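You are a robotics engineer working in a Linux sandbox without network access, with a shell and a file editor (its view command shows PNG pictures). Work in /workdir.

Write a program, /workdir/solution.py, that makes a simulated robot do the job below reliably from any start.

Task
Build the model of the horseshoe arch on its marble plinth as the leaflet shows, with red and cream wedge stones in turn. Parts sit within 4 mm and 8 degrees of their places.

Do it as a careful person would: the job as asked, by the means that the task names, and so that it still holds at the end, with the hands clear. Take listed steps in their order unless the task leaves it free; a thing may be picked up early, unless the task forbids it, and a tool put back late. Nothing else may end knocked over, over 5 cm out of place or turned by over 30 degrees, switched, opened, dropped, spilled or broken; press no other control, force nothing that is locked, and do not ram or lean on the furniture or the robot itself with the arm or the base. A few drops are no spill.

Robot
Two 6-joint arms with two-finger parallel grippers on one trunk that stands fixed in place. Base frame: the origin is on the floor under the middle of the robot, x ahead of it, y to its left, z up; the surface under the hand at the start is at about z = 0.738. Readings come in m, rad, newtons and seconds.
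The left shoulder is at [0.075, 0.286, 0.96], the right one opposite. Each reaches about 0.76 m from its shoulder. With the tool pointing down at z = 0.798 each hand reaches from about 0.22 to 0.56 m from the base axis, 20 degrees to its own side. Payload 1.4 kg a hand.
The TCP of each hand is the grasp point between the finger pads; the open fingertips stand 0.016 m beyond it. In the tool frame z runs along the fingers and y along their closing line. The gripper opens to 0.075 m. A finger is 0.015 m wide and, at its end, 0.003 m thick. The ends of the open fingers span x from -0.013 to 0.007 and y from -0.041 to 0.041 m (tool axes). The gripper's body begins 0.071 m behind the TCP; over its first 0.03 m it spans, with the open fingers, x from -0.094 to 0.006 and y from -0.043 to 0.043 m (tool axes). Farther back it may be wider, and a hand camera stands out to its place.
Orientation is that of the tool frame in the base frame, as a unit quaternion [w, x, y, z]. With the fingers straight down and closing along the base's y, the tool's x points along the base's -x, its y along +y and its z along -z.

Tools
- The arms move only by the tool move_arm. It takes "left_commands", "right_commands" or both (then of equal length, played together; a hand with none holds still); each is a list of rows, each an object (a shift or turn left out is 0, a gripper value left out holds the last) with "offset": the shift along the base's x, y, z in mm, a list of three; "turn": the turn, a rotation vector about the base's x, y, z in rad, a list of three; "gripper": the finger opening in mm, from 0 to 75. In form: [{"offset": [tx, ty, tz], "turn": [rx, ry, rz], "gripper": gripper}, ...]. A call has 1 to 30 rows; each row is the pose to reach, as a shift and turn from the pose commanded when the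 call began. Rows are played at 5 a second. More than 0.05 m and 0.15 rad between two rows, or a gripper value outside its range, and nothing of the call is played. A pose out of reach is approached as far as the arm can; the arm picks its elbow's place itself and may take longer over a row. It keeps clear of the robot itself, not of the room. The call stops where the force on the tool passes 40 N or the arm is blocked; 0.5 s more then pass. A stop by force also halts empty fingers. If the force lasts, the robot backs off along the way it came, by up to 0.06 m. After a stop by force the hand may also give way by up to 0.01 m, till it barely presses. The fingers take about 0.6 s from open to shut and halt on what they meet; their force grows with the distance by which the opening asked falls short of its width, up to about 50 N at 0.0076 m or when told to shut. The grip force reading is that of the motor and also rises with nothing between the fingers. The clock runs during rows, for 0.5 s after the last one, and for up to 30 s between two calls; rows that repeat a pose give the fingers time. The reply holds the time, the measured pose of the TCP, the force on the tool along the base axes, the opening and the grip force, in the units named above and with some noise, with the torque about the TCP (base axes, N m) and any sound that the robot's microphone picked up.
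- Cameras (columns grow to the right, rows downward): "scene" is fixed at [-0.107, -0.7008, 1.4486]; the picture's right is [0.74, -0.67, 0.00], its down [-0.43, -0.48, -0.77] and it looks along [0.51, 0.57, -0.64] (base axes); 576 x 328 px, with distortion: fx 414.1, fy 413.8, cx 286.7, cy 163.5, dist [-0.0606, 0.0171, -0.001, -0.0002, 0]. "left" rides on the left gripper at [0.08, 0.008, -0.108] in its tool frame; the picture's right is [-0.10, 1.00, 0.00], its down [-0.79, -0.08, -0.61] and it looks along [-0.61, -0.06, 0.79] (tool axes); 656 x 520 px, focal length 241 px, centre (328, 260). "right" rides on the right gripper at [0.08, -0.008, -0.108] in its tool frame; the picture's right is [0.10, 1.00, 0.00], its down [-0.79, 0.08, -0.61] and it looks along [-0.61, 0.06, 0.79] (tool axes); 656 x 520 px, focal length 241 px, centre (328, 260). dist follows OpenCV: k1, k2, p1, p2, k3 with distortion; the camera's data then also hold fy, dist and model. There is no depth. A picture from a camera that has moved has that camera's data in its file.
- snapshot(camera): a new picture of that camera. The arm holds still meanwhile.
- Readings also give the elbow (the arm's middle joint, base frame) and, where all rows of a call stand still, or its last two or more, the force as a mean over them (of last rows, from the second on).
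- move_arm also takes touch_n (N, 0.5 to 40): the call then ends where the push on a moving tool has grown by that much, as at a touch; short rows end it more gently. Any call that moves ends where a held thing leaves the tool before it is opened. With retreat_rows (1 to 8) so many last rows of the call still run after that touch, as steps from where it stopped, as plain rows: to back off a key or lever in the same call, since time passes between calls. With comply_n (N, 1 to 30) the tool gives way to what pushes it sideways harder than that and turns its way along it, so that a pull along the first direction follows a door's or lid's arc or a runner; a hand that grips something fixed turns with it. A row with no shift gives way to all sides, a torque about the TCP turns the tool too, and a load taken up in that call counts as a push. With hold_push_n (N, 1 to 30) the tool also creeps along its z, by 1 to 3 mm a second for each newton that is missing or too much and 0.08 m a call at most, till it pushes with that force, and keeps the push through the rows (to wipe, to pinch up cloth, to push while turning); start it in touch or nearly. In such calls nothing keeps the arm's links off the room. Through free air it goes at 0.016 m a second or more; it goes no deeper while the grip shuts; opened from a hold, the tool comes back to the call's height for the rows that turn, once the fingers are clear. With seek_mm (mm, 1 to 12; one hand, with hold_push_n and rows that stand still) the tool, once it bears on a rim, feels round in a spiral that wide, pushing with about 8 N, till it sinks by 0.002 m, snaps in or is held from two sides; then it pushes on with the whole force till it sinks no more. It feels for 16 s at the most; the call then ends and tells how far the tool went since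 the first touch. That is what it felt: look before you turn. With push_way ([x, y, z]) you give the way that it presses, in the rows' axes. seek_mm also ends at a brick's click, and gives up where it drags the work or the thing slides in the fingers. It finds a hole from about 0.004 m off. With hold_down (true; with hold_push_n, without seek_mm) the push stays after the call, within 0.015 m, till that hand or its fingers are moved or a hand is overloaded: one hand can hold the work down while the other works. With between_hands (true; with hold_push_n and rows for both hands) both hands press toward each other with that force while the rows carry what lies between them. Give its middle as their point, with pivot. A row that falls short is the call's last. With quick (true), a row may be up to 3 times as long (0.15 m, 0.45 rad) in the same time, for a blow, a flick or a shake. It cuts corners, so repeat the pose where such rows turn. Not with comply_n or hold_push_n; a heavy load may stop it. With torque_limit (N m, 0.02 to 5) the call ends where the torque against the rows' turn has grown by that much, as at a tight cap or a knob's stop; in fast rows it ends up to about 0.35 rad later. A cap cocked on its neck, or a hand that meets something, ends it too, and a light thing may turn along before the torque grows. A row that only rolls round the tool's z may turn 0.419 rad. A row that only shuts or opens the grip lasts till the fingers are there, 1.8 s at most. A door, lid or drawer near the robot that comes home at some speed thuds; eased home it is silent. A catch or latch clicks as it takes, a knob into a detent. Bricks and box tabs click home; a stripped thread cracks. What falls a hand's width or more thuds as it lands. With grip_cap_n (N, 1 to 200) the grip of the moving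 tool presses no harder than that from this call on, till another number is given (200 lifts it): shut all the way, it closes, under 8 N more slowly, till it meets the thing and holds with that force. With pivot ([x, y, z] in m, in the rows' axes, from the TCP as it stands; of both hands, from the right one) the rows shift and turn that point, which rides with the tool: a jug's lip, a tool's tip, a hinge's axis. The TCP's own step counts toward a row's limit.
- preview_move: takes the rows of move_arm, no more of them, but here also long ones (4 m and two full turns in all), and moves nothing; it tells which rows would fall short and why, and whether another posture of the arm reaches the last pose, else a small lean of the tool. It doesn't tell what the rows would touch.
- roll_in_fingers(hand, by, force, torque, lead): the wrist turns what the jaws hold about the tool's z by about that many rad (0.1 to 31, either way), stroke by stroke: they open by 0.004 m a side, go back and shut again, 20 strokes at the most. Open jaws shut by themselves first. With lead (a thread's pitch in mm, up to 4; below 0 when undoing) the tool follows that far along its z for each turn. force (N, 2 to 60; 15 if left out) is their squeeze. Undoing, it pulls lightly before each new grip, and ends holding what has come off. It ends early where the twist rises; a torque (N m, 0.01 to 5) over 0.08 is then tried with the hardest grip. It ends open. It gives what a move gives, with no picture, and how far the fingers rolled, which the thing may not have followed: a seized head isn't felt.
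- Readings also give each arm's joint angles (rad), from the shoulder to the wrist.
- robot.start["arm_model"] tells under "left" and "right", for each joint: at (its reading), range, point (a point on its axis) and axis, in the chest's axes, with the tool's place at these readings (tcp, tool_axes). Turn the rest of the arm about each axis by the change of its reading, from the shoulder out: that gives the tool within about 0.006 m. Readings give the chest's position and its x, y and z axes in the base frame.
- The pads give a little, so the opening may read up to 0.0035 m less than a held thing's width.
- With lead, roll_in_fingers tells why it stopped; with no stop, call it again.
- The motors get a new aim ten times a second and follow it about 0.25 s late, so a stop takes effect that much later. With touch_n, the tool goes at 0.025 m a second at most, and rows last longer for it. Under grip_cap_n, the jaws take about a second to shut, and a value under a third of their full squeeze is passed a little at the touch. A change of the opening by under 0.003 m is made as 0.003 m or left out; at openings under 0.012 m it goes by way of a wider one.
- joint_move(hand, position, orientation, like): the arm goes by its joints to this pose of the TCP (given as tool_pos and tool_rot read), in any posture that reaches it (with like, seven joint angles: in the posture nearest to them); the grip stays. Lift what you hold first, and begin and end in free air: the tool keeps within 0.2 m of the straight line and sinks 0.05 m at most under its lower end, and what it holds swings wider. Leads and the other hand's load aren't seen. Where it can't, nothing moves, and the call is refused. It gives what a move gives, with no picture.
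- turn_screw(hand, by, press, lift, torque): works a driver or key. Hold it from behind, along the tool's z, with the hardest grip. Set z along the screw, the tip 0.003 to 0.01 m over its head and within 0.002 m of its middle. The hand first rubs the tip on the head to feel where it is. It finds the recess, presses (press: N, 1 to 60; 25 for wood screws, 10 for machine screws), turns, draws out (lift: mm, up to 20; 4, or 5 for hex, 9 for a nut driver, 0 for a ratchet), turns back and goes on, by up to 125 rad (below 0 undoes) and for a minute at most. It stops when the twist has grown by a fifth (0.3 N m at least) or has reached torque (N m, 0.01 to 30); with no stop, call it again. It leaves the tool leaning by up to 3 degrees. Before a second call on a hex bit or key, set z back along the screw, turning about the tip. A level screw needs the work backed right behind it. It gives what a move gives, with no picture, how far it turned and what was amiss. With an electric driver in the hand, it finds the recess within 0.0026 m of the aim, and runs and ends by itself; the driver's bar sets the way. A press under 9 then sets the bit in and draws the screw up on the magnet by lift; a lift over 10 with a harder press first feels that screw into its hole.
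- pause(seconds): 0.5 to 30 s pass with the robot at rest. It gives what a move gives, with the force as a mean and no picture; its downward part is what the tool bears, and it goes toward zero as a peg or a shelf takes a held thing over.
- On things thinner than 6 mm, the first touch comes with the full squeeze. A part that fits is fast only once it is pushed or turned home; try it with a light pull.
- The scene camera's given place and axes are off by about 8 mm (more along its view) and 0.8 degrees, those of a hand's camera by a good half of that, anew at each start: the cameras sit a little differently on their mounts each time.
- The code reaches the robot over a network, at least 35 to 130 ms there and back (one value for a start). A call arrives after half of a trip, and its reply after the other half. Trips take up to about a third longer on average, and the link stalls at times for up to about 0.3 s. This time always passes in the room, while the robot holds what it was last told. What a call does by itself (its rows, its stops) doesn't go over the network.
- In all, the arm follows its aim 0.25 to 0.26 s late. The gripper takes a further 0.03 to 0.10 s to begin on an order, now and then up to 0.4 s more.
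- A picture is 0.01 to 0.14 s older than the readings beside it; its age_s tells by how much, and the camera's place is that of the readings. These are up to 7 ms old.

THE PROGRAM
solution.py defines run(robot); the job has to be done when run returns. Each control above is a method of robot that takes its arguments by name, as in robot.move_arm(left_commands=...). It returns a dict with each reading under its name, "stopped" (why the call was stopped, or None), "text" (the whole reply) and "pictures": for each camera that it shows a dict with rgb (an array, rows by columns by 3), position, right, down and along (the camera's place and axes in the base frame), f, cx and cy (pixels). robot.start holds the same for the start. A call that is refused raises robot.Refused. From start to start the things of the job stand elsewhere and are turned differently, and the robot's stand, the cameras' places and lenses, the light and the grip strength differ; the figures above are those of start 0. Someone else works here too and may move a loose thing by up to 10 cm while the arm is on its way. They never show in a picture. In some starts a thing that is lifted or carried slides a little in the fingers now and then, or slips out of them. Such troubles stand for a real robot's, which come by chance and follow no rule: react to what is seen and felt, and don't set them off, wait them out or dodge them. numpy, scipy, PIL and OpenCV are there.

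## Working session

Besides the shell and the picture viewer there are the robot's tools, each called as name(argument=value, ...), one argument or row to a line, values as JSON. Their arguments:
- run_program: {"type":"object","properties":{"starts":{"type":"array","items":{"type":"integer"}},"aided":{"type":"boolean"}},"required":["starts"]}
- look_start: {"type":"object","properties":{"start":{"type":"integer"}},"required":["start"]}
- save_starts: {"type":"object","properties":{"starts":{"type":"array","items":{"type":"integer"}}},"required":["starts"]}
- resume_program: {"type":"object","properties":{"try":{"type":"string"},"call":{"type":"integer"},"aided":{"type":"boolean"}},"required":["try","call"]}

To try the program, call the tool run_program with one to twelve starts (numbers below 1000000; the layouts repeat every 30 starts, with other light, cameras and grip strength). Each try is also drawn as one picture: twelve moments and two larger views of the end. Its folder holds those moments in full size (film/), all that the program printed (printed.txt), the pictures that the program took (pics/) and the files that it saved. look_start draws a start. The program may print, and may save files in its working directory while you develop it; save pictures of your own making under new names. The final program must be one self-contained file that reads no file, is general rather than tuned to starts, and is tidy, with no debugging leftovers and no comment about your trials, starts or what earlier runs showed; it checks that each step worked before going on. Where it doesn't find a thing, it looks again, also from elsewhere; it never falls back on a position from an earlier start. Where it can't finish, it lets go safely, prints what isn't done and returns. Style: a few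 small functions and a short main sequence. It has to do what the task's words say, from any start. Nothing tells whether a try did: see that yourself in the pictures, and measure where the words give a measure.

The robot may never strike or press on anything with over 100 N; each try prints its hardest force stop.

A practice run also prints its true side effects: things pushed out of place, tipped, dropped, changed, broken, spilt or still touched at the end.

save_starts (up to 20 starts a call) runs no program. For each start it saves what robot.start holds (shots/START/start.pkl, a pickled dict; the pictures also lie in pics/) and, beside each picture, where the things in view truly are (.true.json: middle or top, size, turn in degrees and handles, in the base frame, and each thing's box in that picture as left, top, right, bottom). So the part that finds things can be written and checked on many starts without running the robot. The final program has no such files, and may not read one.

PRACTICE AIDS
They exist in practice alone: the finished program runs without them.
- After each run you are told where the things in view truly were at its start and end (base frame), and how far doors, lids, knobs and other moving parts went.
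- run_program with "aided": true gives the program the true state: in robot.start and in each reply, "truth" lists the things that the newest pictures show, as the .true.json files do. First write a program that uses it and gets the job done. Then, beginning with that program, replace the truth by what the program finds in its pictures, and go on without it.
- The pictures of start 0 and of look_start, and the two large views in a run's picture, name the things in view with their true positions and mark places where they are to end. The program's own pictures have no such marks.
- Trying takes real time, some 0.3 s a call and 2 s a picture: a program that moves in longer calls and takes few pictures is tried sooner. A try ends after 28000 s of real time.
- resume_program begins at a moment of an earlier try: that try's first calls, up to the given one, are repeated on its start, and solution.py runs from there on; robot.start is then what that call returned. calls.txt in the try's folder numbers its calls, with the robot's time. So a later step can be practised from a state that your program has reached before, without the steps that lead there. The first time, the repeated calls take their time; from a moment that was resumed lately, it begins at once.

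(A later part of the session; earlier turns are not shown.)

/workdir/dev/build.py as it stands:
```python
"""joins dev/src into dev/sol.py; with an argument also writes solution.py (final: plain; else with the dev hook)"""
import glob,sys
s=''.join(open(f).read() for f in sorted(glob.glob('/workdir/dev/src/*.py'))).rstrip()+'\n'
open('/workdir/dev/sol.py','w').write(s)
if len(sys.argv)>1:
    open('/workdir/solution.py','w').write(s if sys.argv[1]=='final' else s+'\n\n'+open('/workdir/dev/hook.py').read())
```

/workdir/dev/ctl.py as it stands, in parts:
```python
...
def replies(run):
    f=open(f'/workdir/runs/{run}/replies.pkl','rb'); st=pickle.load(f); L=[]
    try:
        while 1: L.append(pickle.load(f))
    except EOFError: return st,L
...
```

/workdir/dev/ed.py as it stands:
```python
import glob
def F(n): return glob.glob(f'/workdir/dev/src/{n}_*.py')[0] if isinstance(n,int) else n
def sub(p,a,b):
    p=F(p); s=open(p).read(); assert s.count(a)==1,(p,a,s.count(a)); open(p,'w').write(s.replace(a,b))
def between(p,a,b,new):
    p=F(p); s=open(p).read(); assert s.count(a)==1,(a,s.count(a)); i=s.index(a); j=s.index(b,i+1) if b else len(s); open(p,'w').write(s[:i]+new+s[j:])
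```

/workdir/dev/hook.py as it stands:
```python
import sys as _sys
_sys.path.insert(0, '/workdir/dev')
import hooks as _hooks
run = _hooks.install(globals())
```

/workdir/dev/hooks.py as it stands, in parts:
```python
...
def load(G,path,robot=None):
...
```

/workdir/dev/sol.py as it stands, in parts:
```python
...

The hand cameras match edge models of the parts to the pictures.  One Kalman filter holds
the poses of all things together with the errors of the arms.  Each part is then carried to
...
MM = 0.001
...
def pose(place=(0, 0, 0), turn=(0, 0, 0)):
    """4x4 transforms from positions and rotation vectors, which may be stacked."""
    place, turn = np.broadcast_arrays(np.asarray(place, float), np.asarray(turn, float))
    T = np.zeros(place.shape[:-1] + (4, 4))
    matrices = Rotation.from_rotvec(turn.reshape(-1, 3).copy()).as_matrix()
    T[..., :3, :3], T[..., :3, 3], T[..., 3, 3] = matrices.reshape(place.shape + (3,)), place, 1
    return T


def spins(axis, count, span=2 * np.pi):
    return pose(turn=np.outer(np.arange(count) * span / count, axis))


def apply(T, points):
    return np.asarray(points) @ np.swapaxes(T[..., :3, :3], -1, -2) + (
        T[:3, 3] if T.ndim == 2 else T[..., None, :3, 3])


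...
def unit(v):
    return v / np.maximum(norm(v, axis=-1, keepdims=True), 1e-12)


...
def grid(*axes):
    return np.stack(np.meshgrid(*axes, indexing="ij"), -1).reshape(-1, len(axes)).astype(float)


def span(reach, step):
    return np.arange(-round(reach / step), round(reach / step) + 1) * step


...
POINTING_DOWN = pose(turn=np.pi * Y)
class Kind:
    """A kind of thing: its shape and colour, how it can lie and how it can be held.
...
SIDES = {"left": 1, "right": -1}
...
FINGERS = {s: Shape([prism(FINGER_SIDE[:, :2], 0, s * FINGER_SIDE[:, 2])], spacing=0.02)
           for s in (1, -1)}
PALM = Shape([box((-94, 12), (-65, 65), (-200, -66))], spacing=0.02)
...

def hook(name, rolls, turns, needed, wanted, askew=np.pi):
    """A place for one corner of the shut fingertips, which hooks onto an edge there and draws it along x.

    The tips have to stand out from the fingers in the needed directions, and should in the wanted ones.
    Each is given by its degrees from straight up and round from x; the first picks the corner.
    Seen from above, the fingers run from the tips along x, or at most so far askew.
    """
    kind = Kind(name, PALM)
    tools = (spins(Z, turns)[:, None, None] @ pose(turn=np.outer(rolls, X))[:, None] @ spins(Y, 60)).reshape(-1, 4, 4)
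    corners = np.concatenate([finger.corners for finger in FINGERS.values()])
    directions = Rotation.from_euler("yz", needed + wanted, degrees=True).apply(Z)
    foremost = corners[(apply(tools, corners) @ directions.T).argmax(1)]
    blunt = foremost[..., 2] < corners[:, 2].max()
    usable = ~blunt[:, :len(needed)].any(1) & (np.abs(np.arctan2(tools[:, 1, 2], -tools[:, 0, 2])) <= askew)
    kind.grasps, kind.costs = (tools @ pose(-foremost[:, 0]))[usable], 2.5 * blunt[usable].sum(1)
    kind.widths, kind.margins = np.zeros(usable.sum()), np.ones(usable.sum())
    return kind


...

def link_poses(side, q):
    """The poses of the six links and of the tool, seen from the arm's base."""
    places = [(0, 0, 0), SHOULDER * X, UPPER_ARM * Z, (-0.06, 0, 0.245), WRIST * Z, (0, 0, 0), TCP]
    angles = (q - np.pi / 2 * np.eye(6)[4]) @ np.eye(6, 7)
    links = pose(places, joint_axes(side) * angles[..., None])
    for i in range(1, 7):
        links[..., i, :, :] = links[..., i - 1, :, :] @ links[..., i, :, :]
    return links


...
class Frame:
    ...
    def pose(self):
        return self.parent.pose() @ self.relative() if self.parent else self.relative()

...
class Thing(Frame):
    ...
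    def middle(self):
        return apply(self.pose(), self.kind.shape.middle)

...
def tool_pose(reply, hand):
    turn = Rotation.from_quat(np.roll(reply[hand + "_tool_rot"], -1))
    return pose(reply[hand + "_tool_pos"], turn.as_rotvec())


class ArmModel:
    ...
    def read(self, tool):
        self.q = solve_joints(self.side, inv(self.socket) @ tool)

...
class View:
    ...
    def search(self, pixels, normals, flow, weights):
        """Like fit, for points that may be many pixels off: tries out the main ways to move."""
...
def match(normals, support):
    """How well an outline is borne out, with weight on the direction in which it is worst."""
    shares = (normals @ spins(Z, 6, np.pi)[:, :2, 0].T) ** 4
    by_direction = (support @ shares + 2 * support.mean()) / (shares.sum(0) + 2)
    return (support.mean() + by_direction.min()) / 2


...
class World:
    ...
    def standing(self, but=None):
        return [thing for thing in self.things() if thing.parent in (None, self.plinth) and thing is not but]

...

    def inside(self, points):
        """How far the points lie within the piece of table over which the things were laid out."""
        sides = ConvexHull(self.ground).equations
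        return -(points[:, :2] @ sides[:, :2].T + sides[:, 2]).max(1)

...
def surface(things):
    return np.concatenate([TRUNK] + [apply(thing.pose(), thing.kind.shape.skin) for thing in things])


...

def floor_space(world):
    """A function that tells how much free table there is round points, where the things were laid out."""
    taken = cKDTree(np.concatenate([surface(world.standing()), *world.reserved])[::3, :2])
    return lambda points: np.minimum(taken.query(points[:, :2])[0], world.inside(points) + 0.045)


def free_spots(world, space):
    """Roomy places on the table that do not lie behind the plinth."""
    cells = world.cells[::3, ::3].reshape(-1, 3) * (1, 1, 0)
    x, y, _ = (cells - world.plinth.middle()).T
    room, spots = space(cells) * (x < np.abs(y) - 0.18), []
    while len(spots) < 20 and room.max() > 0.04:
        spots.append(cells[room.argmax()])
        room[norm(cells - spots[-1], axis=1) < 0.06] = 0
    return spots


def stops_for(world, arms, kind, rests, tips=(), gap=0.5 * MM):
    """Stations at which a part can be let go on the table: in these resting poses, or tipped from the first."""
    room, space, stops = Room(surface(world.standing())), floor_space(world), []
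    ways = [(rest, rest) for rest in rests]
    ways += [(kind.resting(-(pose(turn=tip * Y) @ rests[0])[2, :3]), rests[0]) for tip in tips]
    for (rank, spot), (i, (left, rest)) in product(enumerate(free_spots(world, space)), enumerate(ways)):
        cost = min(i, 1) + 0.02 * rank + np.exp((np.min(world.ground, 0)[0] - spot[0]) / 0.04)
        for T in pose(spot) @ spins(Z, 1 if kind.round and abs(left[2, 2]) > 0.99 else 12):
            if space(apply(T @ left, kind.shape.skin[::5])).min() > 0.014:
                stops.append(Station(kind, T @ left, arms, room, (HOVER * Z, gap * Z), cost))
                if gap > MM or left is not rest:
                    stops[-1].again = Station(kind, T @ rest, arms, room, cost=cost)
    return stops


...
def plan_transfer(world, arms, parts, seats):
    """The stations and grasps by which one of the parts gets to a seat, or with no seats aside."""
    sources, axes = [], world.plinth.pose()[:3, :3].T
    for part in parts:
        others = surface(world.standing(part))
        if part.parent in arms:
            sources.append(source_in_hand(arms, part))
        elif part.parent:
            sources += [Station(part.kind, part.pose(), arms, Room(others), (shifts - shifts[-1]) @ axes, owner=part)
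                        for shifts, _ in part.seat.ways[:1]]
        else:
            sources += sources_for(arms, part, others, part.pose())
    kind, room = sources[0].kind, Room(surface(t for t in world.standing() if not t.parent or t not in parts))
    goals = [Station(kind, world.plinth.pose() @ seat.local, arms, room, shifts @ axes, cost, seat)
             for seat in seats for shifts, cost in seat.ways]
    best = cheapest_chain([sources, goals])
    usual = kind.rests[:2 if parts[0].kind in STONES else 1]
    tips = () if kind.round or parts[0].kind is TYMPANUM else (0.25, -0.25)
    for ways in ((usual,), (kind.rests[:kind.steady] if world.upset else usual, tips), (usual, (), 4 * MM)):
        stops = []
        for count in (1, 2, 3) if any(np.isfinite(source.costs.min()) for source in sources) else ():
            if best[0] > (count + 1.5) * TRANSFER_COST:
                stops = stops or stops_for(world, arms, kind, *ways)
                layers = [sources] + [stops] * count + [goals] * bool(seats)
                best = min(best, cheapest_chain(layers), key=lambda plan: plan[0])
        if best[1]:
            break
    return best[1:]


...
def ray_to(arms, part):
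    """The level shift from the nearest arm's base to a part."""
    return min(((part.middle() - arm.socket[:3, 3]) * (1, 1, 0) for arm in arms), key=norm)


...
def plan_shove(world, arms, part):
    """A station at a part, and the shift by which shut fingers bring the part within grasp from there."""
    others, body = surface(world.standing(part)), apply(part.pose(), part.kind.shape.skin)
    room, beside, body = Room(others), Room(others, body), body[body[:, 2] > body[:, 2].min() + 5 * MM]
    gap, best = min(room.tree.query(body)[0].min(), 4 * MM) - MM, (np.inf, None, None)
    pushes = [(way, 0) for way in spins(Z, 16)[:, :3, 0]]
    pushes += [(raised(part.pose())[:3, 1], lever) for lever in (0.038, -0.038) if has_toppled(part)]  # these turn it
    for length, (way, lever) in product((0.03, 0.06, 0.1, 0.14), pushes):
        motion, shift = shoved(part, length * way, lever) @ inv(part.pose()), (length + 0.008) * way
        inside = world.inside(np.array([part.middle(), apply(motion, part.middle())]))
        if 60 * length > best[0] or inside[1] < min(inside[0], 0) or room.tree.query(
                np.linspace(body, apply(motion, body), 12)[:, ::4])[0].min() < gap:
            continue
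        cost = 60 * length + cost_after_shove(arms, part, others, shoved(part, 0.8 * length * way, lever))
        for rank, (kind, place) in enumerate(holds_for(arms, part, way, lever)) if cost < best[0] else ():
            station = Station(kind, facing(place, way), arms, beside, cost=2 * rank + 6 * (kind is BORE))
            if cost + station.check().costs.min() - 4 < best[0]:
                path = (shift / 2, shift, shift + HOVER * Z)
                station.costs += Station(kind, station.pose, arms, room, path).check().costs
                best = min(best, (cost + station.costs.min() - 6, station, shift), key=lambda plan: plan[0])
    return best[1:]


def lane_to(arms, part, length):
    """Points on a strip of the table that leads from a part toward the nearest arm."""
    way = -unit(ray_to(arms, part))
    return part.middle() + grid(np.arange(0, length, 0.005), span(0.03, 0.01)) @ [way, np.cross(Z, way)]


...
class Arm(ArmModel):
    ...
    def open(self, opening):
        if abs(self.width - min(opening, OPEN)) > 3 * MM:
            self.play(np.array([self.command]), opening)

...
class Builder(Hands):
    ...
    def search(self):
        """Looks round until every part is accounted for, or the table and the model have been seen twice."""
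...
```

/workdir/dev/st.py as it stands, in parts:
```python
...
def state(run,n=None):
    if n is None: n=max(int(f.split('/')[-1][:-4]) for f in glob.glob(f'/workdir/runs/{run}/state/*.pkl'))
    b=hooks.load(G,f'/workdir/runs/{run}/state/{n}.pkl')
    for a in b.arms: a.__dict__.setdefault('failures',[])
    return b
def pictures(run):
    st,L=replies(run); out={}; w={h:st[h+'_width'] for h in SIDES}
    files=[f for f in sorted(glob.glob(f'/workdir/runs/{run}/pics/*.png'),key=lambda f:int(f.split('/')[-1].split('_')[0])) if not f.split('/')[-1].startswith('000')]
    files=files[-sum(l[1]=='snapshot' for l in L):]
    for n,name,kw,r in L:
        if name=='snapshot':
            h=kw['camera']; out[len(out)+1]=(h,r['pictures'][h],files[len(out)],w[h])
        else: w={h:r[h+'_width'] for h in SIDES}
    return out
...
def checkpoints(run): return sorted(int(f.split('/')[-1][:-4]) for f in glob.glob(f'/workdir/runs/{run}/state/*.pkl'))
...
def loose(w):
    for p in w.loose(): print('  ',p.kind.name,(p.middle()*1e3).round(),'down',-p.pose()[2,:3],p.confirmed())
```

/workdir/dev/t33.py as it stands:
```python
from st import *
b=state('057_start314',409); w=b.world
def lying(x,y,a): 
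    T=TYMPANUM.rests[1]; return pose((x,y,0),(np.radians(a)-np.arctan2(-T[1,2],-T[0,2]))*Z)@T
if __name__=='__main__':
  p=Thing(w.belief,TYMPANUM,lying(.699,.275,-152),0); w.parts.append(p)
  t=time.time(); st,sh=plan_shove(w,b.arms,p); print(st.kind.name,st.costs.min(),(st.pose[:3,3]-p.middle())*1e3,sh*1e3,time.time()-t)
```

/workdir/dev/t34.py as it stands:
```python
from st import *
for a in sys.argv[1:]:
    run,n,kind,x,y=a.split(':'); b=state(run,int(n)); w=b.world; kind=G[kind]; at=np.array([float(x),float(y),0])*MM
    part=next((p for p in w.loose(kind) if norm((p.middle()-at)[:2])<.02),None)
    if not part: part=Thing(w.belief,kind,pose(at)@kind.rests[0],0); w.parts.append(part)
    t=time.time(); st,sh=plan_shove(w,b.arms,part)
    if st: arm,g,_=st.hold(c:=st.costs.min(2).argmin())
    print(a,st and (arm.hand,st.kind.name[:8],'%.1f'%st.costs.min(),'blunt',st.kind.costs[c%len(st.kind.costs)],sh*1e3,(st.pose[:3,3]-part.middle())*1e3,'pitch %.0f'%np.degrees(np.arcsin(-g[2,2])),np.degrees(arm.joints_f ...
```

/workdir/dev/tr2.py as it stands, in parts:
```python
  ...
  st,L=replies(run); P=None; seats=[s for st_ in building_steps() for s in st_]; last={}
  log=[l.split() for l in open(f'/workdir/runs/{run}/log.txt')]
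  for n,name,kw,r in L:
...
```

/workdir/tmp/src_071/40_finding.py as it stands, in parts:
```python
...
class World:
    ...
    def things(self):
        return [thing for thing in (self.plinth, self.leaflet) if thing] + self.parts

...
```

View /workdir/tmp/m.png

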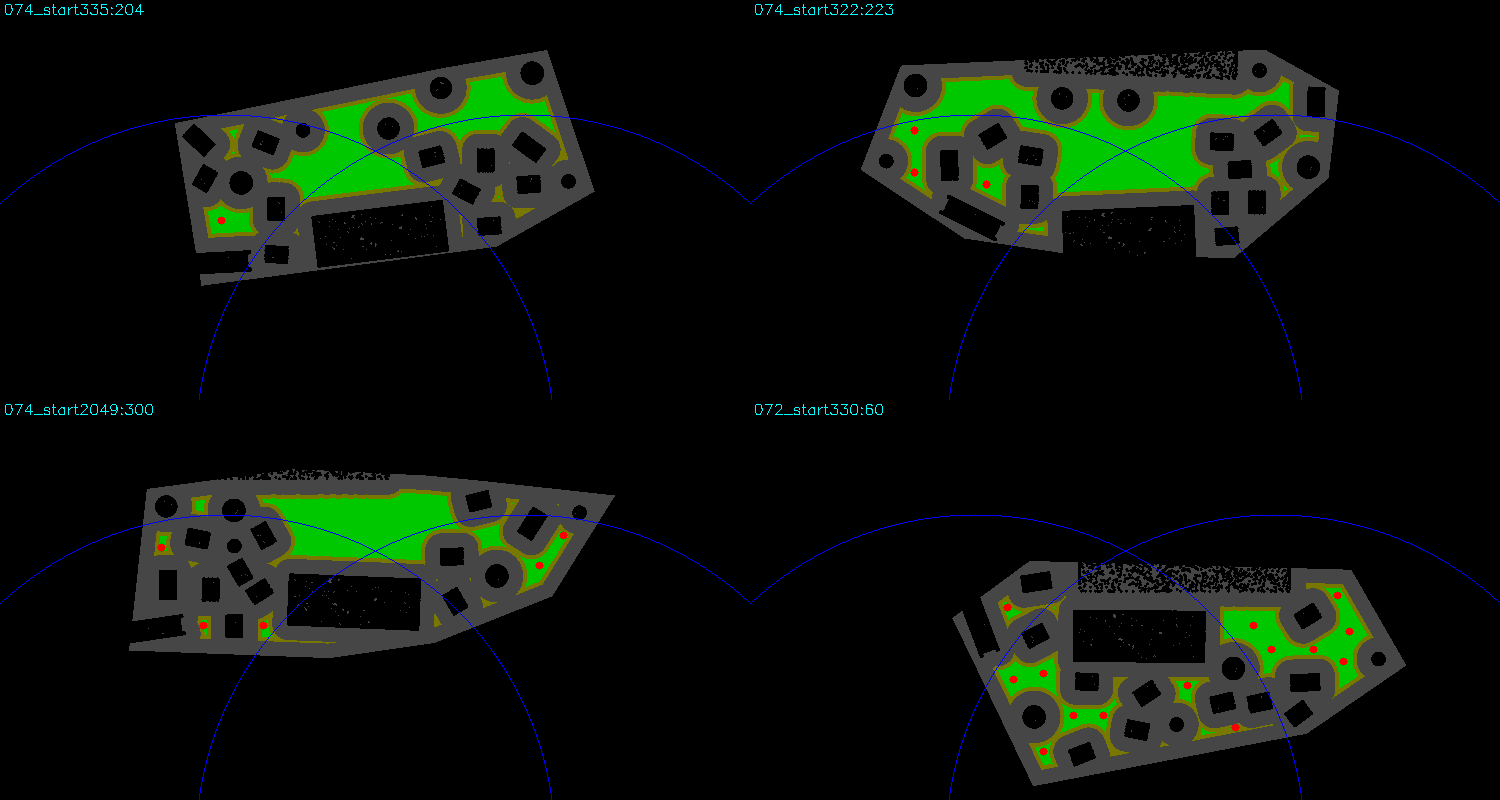

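```bash
cd /workdir/dev; export OMP_NUM_THREADS=1; head -12 shifts.py; sed -n 60,100p src/40_finding.py; ls ../shots/5 ../shots/5/pics; cat > t36.py <<'EOF'
from shifts import *
import cv2,pickle
from scipy.spatial import ConvexHull
ims=[]
for s in map(int,sys.argv[1:]):
    T=things(s); st=pickle.load(open(f'/workdir/shots/{s}/start.pkl','rb')); p=st['pictures']['scene']; im=np.ascontiguousarray(p['rgb'][...,::-1])
    pl=[t for t in T if 'marble' in t['name']][0]; z=pl['centre'][2]-.08
    P=np.array([t['centre'][:2] for t in T if 'leaf' not in t['name'] and any(k in t['name'] for k in('column','wedge','spring','tymp','marble'))])
    key=[k for k in pl if 'turn' in k or 'yaw' in k][0]
    a=np.radians(pl[key]); R=np.array([[np.cos(a),np.sin(a)],[-np.sin(a),np.cos(a)]]); Q=P@R.T; lo,hi=Q.min(0),Q.max(0)
    rect=np.array([lo,(lo[0],hi[1]),hi,(hi[0],lo[1])])@R
    def px(Q):
        d=np.c_[Q,np.full(len(Q),z)]-p['position']; u=np.c_[d@p['right'],d@p['down']]/(d@p['along'])[:,None]; u*=1-.06*(u**2).sum(1,keepdims=True); return (u*p['f']+(p['cx'],p['cy'])).astype(np.int32)
    cv2.polylines(im,[px(rect)],1,(0,255,0)); cv2.polylines(im,[px(P[ConvexHull(P).vertices])],1,(255,255,0))
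    c=px(rect).mean(0).astype(int); x=np.clip(c[0]-140,0,296); y=np.clip(c[1]-110,0,108); im=im[y:y+220,x:x+280].copy(); cv2.putText(im,str(s),(3,14),0,.5,(255,255,0)); ims.append(im)
cv2.imwrite('/workdir/tmp/m.png',np.vstack([np.hstack(ims[i:i+6]) for i in range(0,len(ims),6)]))
EOF
python t36.py $(seq 2010 2039)
```

```text
import json,glob,numpy as np,os
from numpy.linalg import norm
def things(s):
    out=[]
    for f in glob.glob(f'/workdir/shots/{s}/**/*.true.json',recursive=True):
        T=json.load(open(f)); T=T['things'] if isinstance(T,dict) else T
        for t in T:
            if 'centre' in t and all(norm(np.array(t['centre'])-o['centre'])>.003 for o in out): out.append(t)
    return out
if __name__=='__main__':
  for s in sorted(int(x) for x in os.listdir('/workdir/shots')):
    T=things(s); p=[t for t in T if 'marble' in t['name']]
        middle = apply(T, kind.shape.middle)
        blinds = [(shape, back) for shape, back in self.blinds if shape.hides(
            apply(back, self.view.eye), apply(back, middle[None]), kind.shape.radius)[0]]
        twists = np.eye(6)
        twists[:3, 3:] = np.cross(middle, np.eye(3)).T
        for reaches in stages:
            pixels, normals, flow, share = self.view.outline(kind.shape, T, blinds, 140)
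            if len(pixels) < 20:
                return 0, T, 0
            z, _, support = self.view.fit(pixels, normals, flow @ twists * sigma * 1e-3, 0.3, np.zeros(6), reaches)
            shift, turn = (z * sigma * 1e-3).reshape(2, 3)
            T = pose(middle + shift, turn) @ pose(-middle) @ T
        return match(normals, support) / kind.clearness, T, share

    def large_thing(self, kind, poses, shifts, sigma):
        """The best fit of the plinth or the leaflet among the shifted poses, or None."""
        guesses = []
        for T in poses:
            inner, outer = (self.redness_at(p + shifts[:, None]) for p in rim(kind, T, 16 * MM))
            contrast = np.tanh((outer - inner).clip(min=0) / 0.2) * np.clip((0.45 - inner) / 0.15, 0, 1)
            scores = np.nan_to_num(contrast, nan=0.3).mean(1)
            guesses += [(scores[i], moved(T, shifts[i])) for i in np.argsort(-scores)[:2]]
        guesses.sort(key=lambda guess: -guess[0])
        fits = [self.refine(kind, T, sigma, [(8, 6, 4), (4, 3, 2), (2, 1, 1)]) for _, T in guesses[:10]]
        fits = [fit for fit in fits if fit[0] > GOOD_MATCH and fit[2] > (0.6 if kind is PLINTH else 0.4)]
        return max(fits, key=lambda fit: fit[0])[1] if fits else None

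    def blobs(self, cells):
        """Colours and places of the spots that differ from the table; cells is a 2-D grid."""
        redness = np.where(self.view.within_range(cells), self.redness_at(cells), np.float32("nan"))
        warmth = np.where(np.isnan(redness), redness, sample(self.view.warmth, self.view.project(cells)))
        table = without_spots(redness)
        spots = {"teal": redness < -0.17,
                 "pale": (redness < table - 0.07) & (redness < 0.36) & (table > 0.15),
                 "red": ((redness > table + 0.06) | (warmth > without_spots(warmth) + 0.15)) & (redness > 0.48)}
        for colour, spot in spots.items():
            depth = cv2.GaussianBlur(cv2.distanceTransform(np.uint8(spot), cv2.DIST_L2, 5), (0, 0), 1)
            peaks = (depth > 1.2) & (depth == cv2.dilate(depth, np.ones((7, 7))))
            for i in np.argsort(-depth[peaks])[:20]:
                yield colour, cells[peaks][i]

../shots/5:
pics
start.pkl

../shots/5/pics:
000_left.json
000_left.png
000_left.true.json
000_right.json
000_right.png
000_right.true.json
000_scene.json
000_scene.png
000_scene.true.jsonTraceback (most recent call last):
  File "/workdir/dev/t36.py", line 5, in <module>
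    for s in map(int,sys.argv[1:]):
                     ^^^
NameError: name 'sys' is not defined. Did you forget to import 'sys'?
```

View /workdir/tmp/m.png

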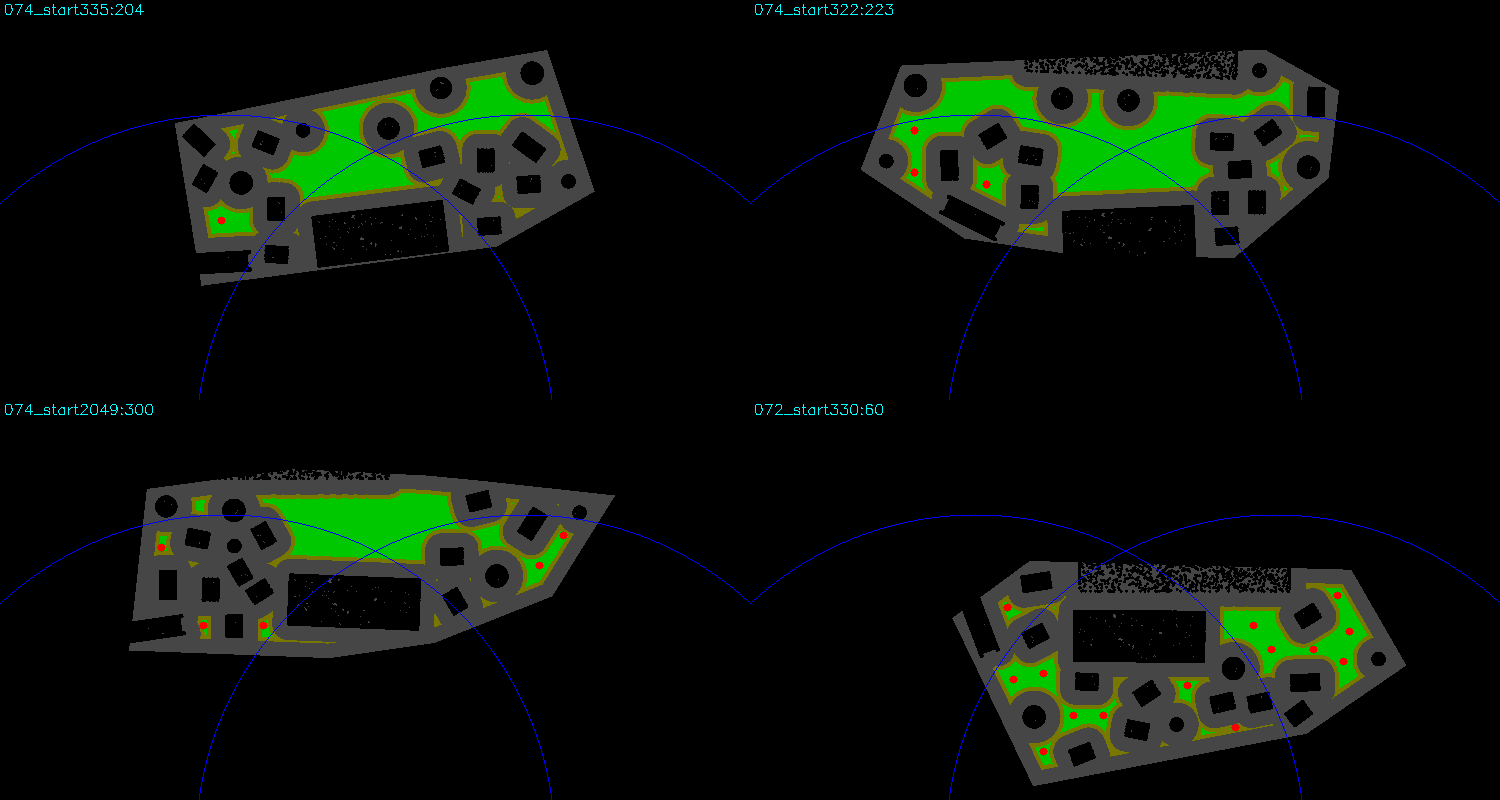

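```bash
cd /workdir/dev; export OMP_NUM_THREADS=1; sed -i 's/^import cv2,pickle/import cv2,pickle,sys/' t36.py; python t36.py $(seq 2010 2039) && echo ok
```

```text
Traceback (most recent call last):
  File "/workdir/dev/t36.py", line 6, in <module>
    T=things(s); st=pickle.load(open(f'/workdir/shots/{s}/start.pkl','rb')); p=st['pictures']['scene']; im=np.ascontiguousarray(p['rgb'][...,::-1])
                                ~~~~^^^^^^^^^^^^^^^^^^^^^^^^^^^^^^^^^^^^^^
FileNotFoundError: [Errno 2] No such file or directory: '/workdir/shots/2010/start.pkl'
```

View /workdir/tmp/m.png

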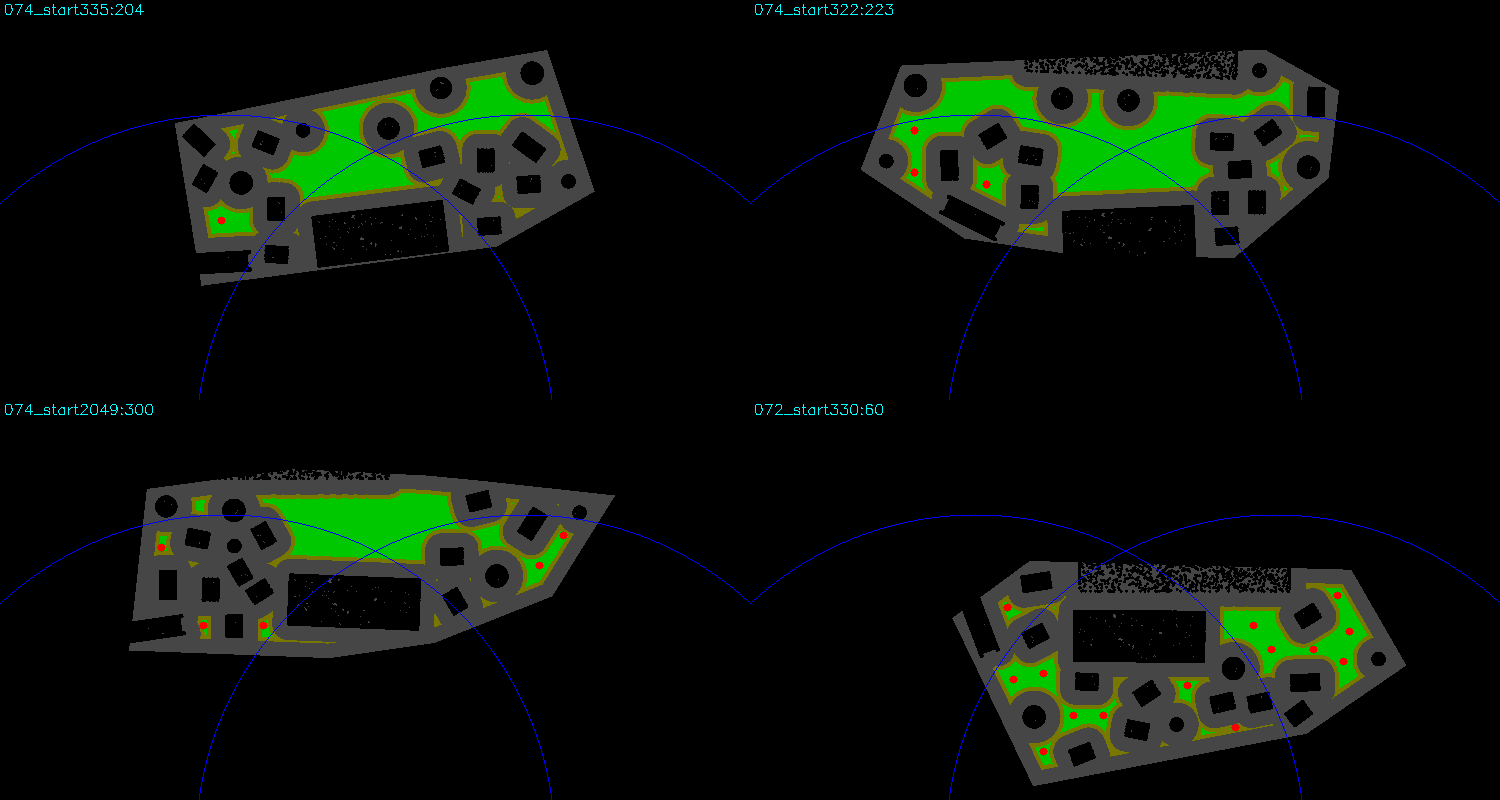

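```bash
cd /workdir/dev; export OMP_NUM_THREADS=1; python t36.py $(seq 0 29) && echo ok
```

```text
ok
```

View /workdir/tmp/m.png

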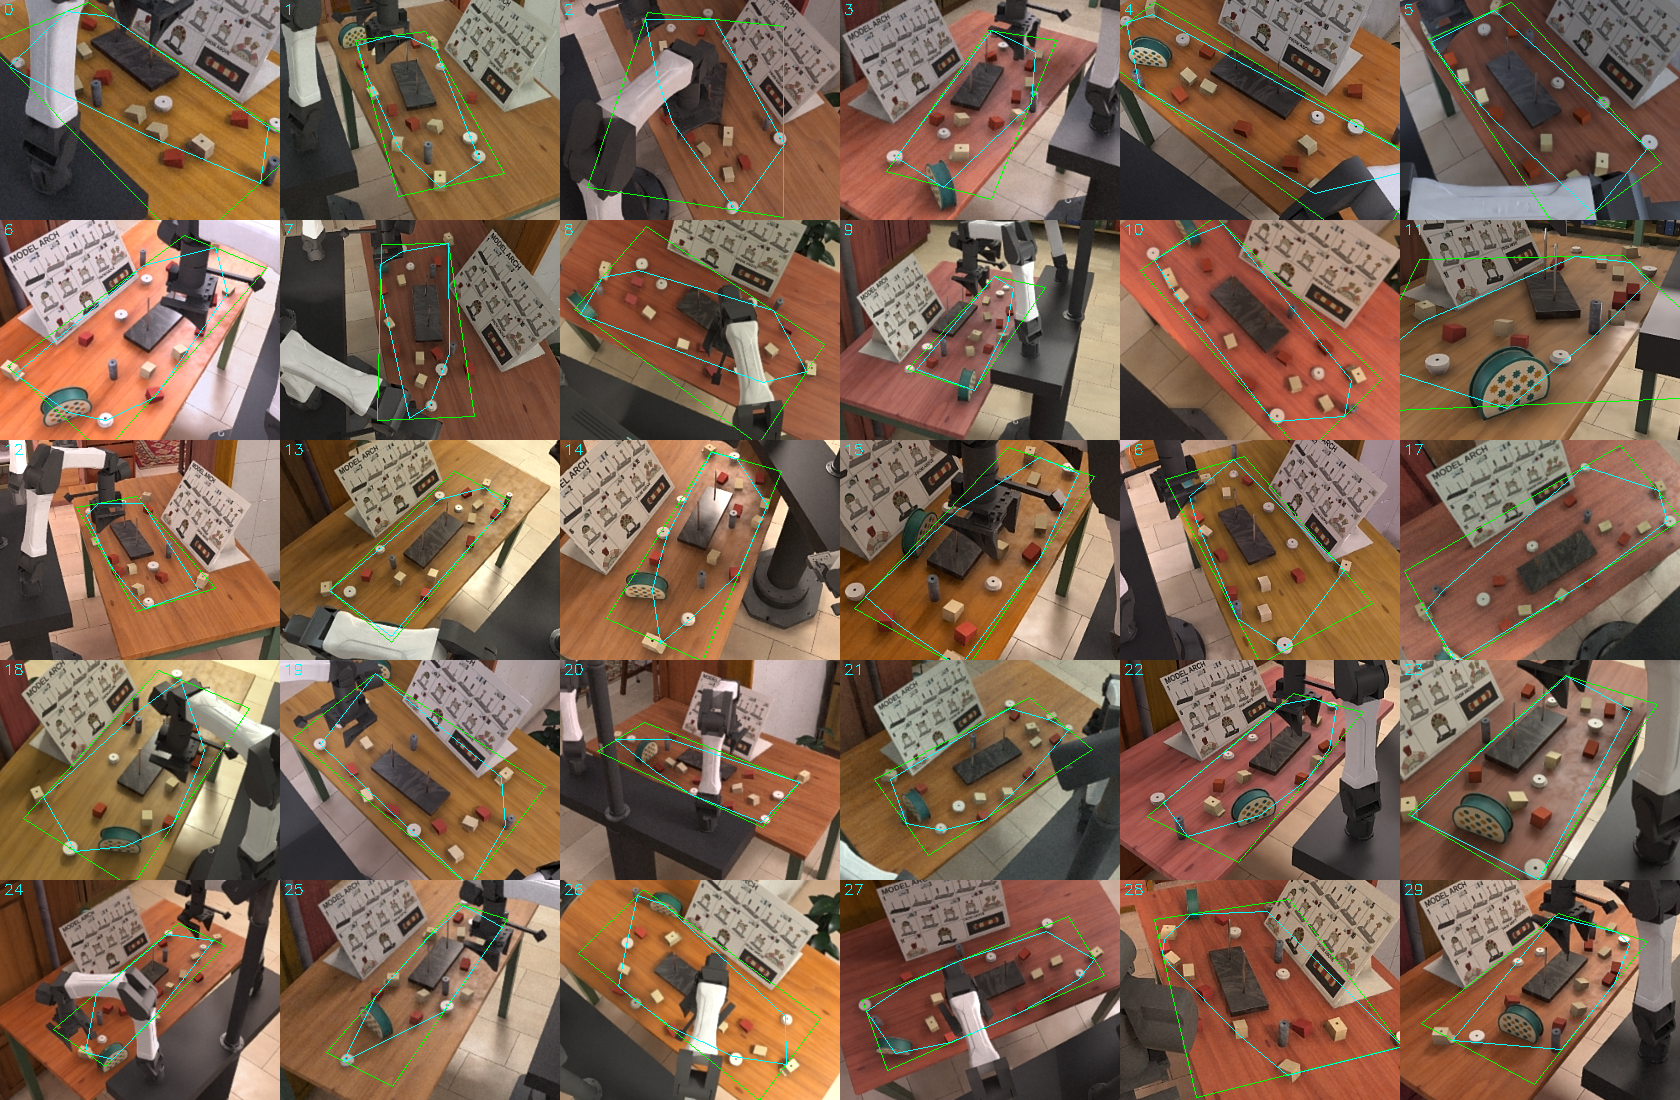

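```bash
cd /workdir/dev; export OMP_NUM_THREADS=1; cat > e33.py <<'EOF'
from ed import *
between(20,'def hook(','def link_poses','''def touch(name, tools, costs):
    """A place for the shut fingertips, with the tool poses that put them there."""
    kind = Kind(name, PALM)
    kind.grasps, kind.costs, kind.widths, kind.margins = tools, costs, np.zeros(len(tools)), np.ones(len(tools))
    return kind


def rake(name):
    """A place for the lower edge of the shut fingertips, which draws along x.  A hand on its side reaches farthest."""
    turn, lean, side = grid(span(0.5, 0.25), np.arange(0.6, 1.12, 0.03), (1, -1)).T
    tools = (pose(turn=np.outer(turn, Z)) @ pose(turn=np.outer(lean, Y)) @ POINTING_DOWN
             @ pose(np.multiply((3.5, 0, -16), MM), np.outer(side * np.pi / 2, Z)) @ pose(MM * X))
    return touch(name, tools, 20 * np.abs(turn) + 30 * (lean - 0.95).clip(min=0))


def hook(name, rolls, turns, needed, wanted):
    """A place for one corner of the shut fingertips, which hooks onto an edge there and draws it along x.

    The tips have to stand out from the fingers in the needed directions, and should in the wanted ones.
    Each is given by its degrees from straight up and round from x; the first picks the corner.
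    """
    tools = (spins(Z, turns)[:, None, None] @ pose(turn=np.outer(rolls, X))[:, None] @ spins(Y, 60)).reshape(-1, 4, 4)
    corners = np.concatenate([finger.corners for finger in FINGERS.values()])
    directions = Rotation.from_euler("yz", needed + wanted, degrees=True).apply(Z)
    foremost = corners[(apply(tools, corners) @ directions.T).argmax(1)]
    blunt = foremost[..., 2] < corners[:, 2].max()
    usable = ~blunt[:, :len(needed)].any(1)
    return touch(name, (tools @ pose(-foremost[:, 0]))[usable], 2.5 * blunt[usable].sum(1))


BROW = rake("far edge of a part's top")
BORE = hook("rim of a bore", (0.95, -0.95, 1.1, -1.1, 1.25, -1.25), 48,
            [(173, 0), (180, 0)], [(170, 30), (170, -30), (167, 0), (164, 0)])
FLANGE = hook("underside of a flange", span(1.2, 0.24), 24, [(66, 0), (172, 180)], [(62, 20), (62, -20), (52, 0)])


''')
between(50,'def floor_space(','def free_spots','''def floor_space(world, wider):
    """A function that tells how much free table there is round points: where the things were laid out, or so much wider."""
    taken = cKDTree(np.concatenate([surface(world.standing()), *world.reserved])[::3, :2])
    return lambda points: np.minimum(taken.query(points[:, :2])[0], world.inside(points, wider) + 0.045)


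''')
sub(50,"tips=(), gap=0.5 * MM):","tips=(), gap=0.5 * MM, wider=0):")
sub(50,"floor_space(world), []","floor_space(world, wider), []")
sub(50,'''    for ways in ((usual,), (kind.rests[:kind.steady] if world.upset else usual, tips), (usual, (), 4 * MM)):
''','''    for ways in ((usual,), (kind.rests[:kind.steady] if world.upset else usual, tips), (usual, (), 4 * MM),
                 (usual, (), 0.5 * MM, 0.08)):
''')
sub(40,'''    def inside(self, points):
        """How far the points lie within the piece of table over which the things were laid out."""
        sides = ConvexHull(self.ground).equations
''','''    def inside(self, points, wider=0):
        """How far the points lie within the piece of table over which the things were laid out, made wider at its ends."""
        ground = np.array(self.ground) + wider * np.array([(0, 0), (0.35, 1), (0.35, -1)])[:, None]
        sides = ConvexHull(ground.reshape(-1, 2)).equations
''')
sub(50,"    pushes = [(way, 0) for way in spins(Z, 16)[:, :3, 0]]\n","    pushes = [(way, 0) for way in spins(Z, 16)[:, :3, :3] @ -unit(ray_to(arms, part))]\n")
EOF
python e33.py; python build.py x
python t34.py 072_start327:115:FOOT:689:42 072_start327:115:CAPITAL:749:524 072_start327:115:RED:774:346 072_start335:183:CAPITAL:805:-313 > ../tmp/a.txt 2>&1 & (python t34.py 072_start335:183:FOOT:775:-145 057_start317:195:FOOT:799:-287 057_start322:316:FOOT:749:-8 074_start322:223:CAPITAL:780:420; python t33.py) >../tmp/b.txt 2>&1; wait; cat ../tmp/a.txt ../tmp/b.txt; python - <<'EOF'
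from st import *
b=state('074_start335',204); w=b.world
w.reserved=[lane_to(b.arms,p,.25) for p in w.loose() if norm(ray_to(b.arms,p))>.7]
print([(s[:2]*1e3).round().tolist() for s in free_spots(w,floor_space(w,.08))])
for p in w.loose():
    if p.middle()[1]<-.1 and p.middle()[0]>.6: st=plan_transfer(w,b.arms,[p],[])[0]; print(p.kind.name,p.middle()*1e3,st and st[-1].pose[:3,3]*1e3)
EOF
```

```text
072_start327:115:FOOT:689:42 ('left', 'far edge', '9.7', 'blunt', np.float64(0.0), array([-38. ,  -0.1,   0. ]), array([28.1,  0. , 10. ]), 'pitch 45', array([ 20.5,  81.3,  34.5,  25.6, 105.5, 103.6])) 5s
072_start327:115:CAPITAL:749:524 ('left', 'rim of a', '25.7', 'blunt', np.float64(0.0), array([  -8.5, -107.7,    0. ]), array([ 0.2,  2. , 15. ]), 'pitch 35', array([-13.2,  87. ,  27.8,  14.4, 102.2, -76.6])) 2s
072_start327:115:RED:774:346 ('left', 'far edge', '10.8', 'blunt', np.float64(0.30000000000001026), array([-96.9, -47.7,   0. ]), array([25.8, 12.4, 18.1]), 'pitch 35', array([ -4.7,  86. ,  29.9,  15.2, 109.2, 100.7])) 4s
072_start335:183:CAPITAL:805:-313 ('right', 'rim of a', '20.1', 'blunt', np.float64(0.0), array([-62.4,  27.1,   0. ]), array([ 1.8, -0.8, 15. ]), 'pitch 35', array([ -1. ,  78.1,  45.6,   2.5, 109.1,  95.9])) 3s
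072_start335:183:FOOT:775:-145 ('right', 'rim of a', '19.9', 'blunt', np.float64(0.0), array([-61.5,  88.8,   0. ]), array([ 1.1, -1.6, 11. ]), 'pitch 32', array([  8.7,  74.9,  54.5,  -4.2,  64.1, -95.4])) 4s
057_start317:195:FOOT:799:-287 ('right', 'rim of a', '35.9', 'blunt', np.float64(7.5), array([-108. ,   -1.9,    0. ]), array([ 2.,  0., 11.]), 'pitch 27', array([  1.2,  86.6,  38.8,  -3. ,  78.2, -90.6])) 3s
057_start322:316:FOOT:749:-8 ('left', 'rim of a', '24.8', 'blunt', np.float64(0.0), array([-57.8, 136.3,   0. ]), array([ 0.8, -1.8, 11. ]), 'pitch 30', array([ 23. ,  88.7,  27.3,   4. , 102.3,  77.7])) 5s
074_start322:223:CAPITAL:780:420 ('left', 'rim of a', '20.0', 'blunt', np.float64(0.0), array([-66.2,  15.4,   0. ]), array([ 1.9, -0.5, 15. ]), 'pitch 35', array([ -9.4,  78. ,  45.3,   1.6,  78.3, -94.6])) 4s
far edge of a part's top 6.6983976 [54.1 19.6 21.4] [-101.3  -37.4    0. ] 13.575080871582031
[[677.0, -414.0], [509.0, 378.0], [509.0, 306.0], [629.0, -450.0], [629.0, 414.0], [701.0, 426.0], [521.0, -294.0], [557.0, 414.0]]
cream wedge stone [ 629.4 -220.2  750.7] [ 521.2 -293.7  750.7]
springer block [ 656.6 -307.   756. ] [ 681.7 -413.7  738. ]
column capital [ 804.6 -313.6  750. ] []
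column foot [ 774.9 -130.7  746. ] []
red wedge stone [ 637.4 -112.2  750.7] [ 629.2 -449.7  750.7]
```

```bash
cd /workdir/dev; export OMP_NUM_THREADS=1; cat > strokes.py <<'EOF'
"""strokes.py RUN...: geometry and result of each shove"""
from st import *
import re
for run in sys.argv[1:]:
    st,L=replies(run); L={l[0]:l for l in L}; lines=open(f'/workdir/runs/{run}/log.txt').read().split('\n'); cps=checkpoints(run)
    for i,l in enumerate(lines):
        m=re.match(r'\s*(\d+).* shove (\w+)\[\s*([-\d.]+)\s+([-\d.]+)',l)
        if not m: continue
        n,name,at=int(m[1]),m[2],np.array([float(m[3]),float(m[4])])
        end=next((x for x in lines[i:i+9] if 'SETBACK' in x),'')
        if 'shoved' not in end: continue
        e=int(end.split()[0]); last=max(k for k in range(n,e) if k in L and L[k][1]=='snapshot'); h=L[last][2]['camera']
        P=[tool_pose(L[k][3],h) for k in [last-1,*range(last+1,e)]]; T=P[1]; d=(P[-1]-P[0])[:2,3]*1e3
        later=[c for c in cps if c>e]; mv=None
        nx=[re.search(name+r' ?\[\s*([-\d.]+)\s+([-\d.]+)',x) for x in lines[i+1:] if re.search(r' (shove|pick|free) ',x)]
        c=[np.array([float(x[1]),float(x[2])]) for x in nx if x]; c=[p for p in c if norm(p-at-d/2)<norm(d)/2+35]
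        if later and not c: c=sorted([p.middle()[:2]*1e3 for p in state(run,later[0]).world.parts if name in p.kind.name],key=lambda p:norm(p-at-d/2))
        a=np.degrees(np.arctan2(d[1],d[0])-np.arctan2(-T[1,2],-T[0,2])); u=d/norm(d)
        print(run[:3],run[9:],n,name[:4],h[0],'r %.0f'%norm(at-(60,300*SIDES[h])),'pitch %.0f'%np.degrees(np.arcsin(-T[2,2])),'camup %.0f'%np.degrees(np.arcsin(T[2,0])),'askew(to cam) %.0f'%(abs((a+180)%360-180)*np.sign(d@T[:2,0])),'sank %.0f'%((P[0]-P[1])[2,3]*1e3),'stroke %.0f'%norm(d),'part along/to cam',c and np.array([(c[0]-at)@u,(c[0]-at)@(-u[1],u[0])*np.sign(T[:2,0]@(-u[1],u[0]))]).round())
EOF
python strokes.py 072_start327 072_start335 073_start327 074_start327 074_start335 074_start65 074_start317 074_start322 2>&1 | cut -c1-150
```

```text
072 327 105 foot r r 715 pitch 29 camup -21 askew(to cam) -39 sank 18 stroke 14 part along/to cam [-1. -6.]
072 327 121 red l r 715 pitch 34 camup -15 askew(to cam) -54 sank 10 stroke 69 part along/to cam [64.  3.]
072 327 141 capi l r 724 pitch 35 camup -21 askew(to cam) 1 sank 25 stroke 19 part along/to cam [-0.  2.]
072 327 154 foot r r 716 pitch 36 camup -5 askew(to cam) -50 sank 20 stroke 13 part along/to cam [0. 0.]
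072 327 170 capi l r 725 pitch 34 camup -21 askew(to cam) 13 sank 29 stroke 22 part along/to cam [-1.  3.]
072 327 186 foot r r 716 pitch 26 camup -25 askew(to cam) -56 sank 20 stroke 11 part along/to cam [ 1. -6.]
072 327 202 capi l r 726 pitch 37 camup -4 askew(to cam) -57 sank 8 stroke 36 part along/to cam [16.  3.]
072 327 218 foot r r 717 pitch 30 camup -16 askew(to cam) 73 sank 8 stroke 38 part along/to cam [36.  2.]
072 335 174 foot r r 731 pitch 30 camup -20 askew(to cam) 0 sank 21 stroke 18 part along/to cam [-0.  1.]
072 335 190 capi r r 745 pitch 33 camup -3 askew(to cam) -4 sank 7 stroke 48 part along/to cam [15.  1.]
072 335 205 foot r r 732 pitch 36 camup -3 askew(to cam) 9 sank 22 stroke 15 part along/to cam [ 0. -0.]
072 335 218 foot r r 732 pitch 32 camup -7 askew(to cam) -71 sank 8 stroke 111 part along/to cam [ 79. -19.]
073 327 121 red l r 715 pitch 37 camup 6 askew(to cam) 21 sank 11 stroke 69 part along/to cam [63. -0.]
073 327 141 capi l r 724 pitch 37 camup -4 askew(to cam) -57 sank 6 stroke 57 part along/to cam [  2. -11.]
073 327 159 foot r r 716 pitch 34 camup -0 askew(to cam) -6 sank 6 stroke 34 part along/to cam [1. 1.]
073 327 177 capi l r 734 pitch 34 camup -13 askew(to cam) -59 sank 8 stroke 53 part along/to cam [6. 3.]
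073 327 194 foot r r 715 pitch 34 camup -4 askew(to cam) -17 sank 1 stroke 31 part along/to cam [ 2. -1.]
073 327 212 capi l r 729 pitch 38 camup -4 askew(to cam) -65 sank 4 stroke 55 part along/to cam [-5. -3.]
073 327 229 foot r r 713 pitch 31 camup -14 askew(to cam) -39 sank 9 stroke 41 part along/to cam [31. -2.]
073 327 247 capi l r 734 pitch 34 camup -13 askew(to cam) -64 sank 6 stroke 56 part along/to cam [-5. -0.]
073 327 264 capi l r 737 pitch 30 camup 4 askew(to cam) -49 sank 4 stroke 47 part along/to cam [18.  2.]
073 327 282 capi l r 727 pitch 38 camup 9 askew(to cam) -3 sank 7 stroke 59 part along/to cam [-16.  12.]
074 327 104 foot r r 715 pitch 34 camup 3 askew(to cam) -11 sank 5 stroke 65 part along/to cam [57. -4.]
074 327 143 red l r 715 pitch 36 camup 7 askew(to cam) 26 sank 5 stroke 69 part along/to cam [64. -3.]
074 327 193 capi l r 724 pitch 37 camup 6 askew(to cam) 14 sank 12 stroke 41 part along/to cam [34.  1.]
074 335 177 foot r r 731 pitch 34 camup -10 askew(to cam) 25 sank 12 stroke 109 part along/to cam [10. 11.]
074 335 204 capi r r 745 pitch 28 camup -14 askew(to cam) -41 sank 6 stroke 67 part along/to cam [ 5. 14.]
074 335 228 foot r r 735 pitch 32 camup -11 askew(to cam) 26 sank 18 stroke 109 part along/to cam [ 8. 11.]
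074 335 256 capi r r 733 pitch 34 camup -17 askew(to cam) 20 sank 24 stroke 111 part along/to cam [0. 1.]
074 335 294 foot r r 738 pitch 33 camup 4 askew(to cam) 6 sank 10 stroke 66 part along/to cam [52. -3.]
074 65 239 foot r r 722 pitch 35 camup -1 askew(to cam) 13 sank 15 stroke 42 part along/to cam [15. 16.]
074 65 261 capi r r 737 pitch 29 camup -24 askew(to cam) 22 sank 24 stroke 72 part along/to cam [2. 5.]
074 65 280 foot r r 716 pitch 33 camup -7 askew(to cam) 19 sank 11 stroke 71 part along/to cam [19. 16.]
074 65 301 capi r r 740 pitch 33 camup -4 askew(to cam) -27 sank 8 stroke 62 part along/to cam [-5.  4.]
074 65 319 foot r r 719 pitch 32 camup -13 askew(to cam) -26 sank 6 stroke 40 part along/to cam [34. -2.]
074 65 336 capi r r 744 pitch 32 camup 0 askew(to cam) -9 sank 3 stroke 65 part along/to cam [36. -3.]
074 317 169 foot r r 740 pitch 37 camup 11 askew(to cam) 18 sank 3 stroke 27 part along/to cam [ 3. -0.]
074 317 186 foot r r 737 pitch 34 camup -15 askew(to cam) -33 sank 3 stroke 110 part along/to cam [108.   8.]
074 322 223 capi l r 730 pitch 31 camup -14 askew(to cam) -31 sank 12 stroke 21 part along/to cam [6. 1.]
074 322 255 foot l r 715 pitch 33 camup 7 askew(to cam) -1 sank 6 stroke 67 part along/to cam [59. -1.]
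074 322 277 foot l r 755 pitch 31 camup 11 askew(to cam) 28 sank 6 stroke 108 part along/to cam [97.  6.]
074 322 321 capi l r 725 pitch 38 camup -1 askew(to cam) 13 sank 36 stroke 118 part along/to cam [ 6. 45.]
074 322 338 capi l r 738 pitch 31 camup -14 askew(to cam) -27 sank 10 stroke 19 part along/to cam [12.  6.]
074 322 366 capi l r 726 pitch 33 camup 4 askew(to cam) -0 sank 6 stroke 65 part along/to cam [ 157. -819.]
```

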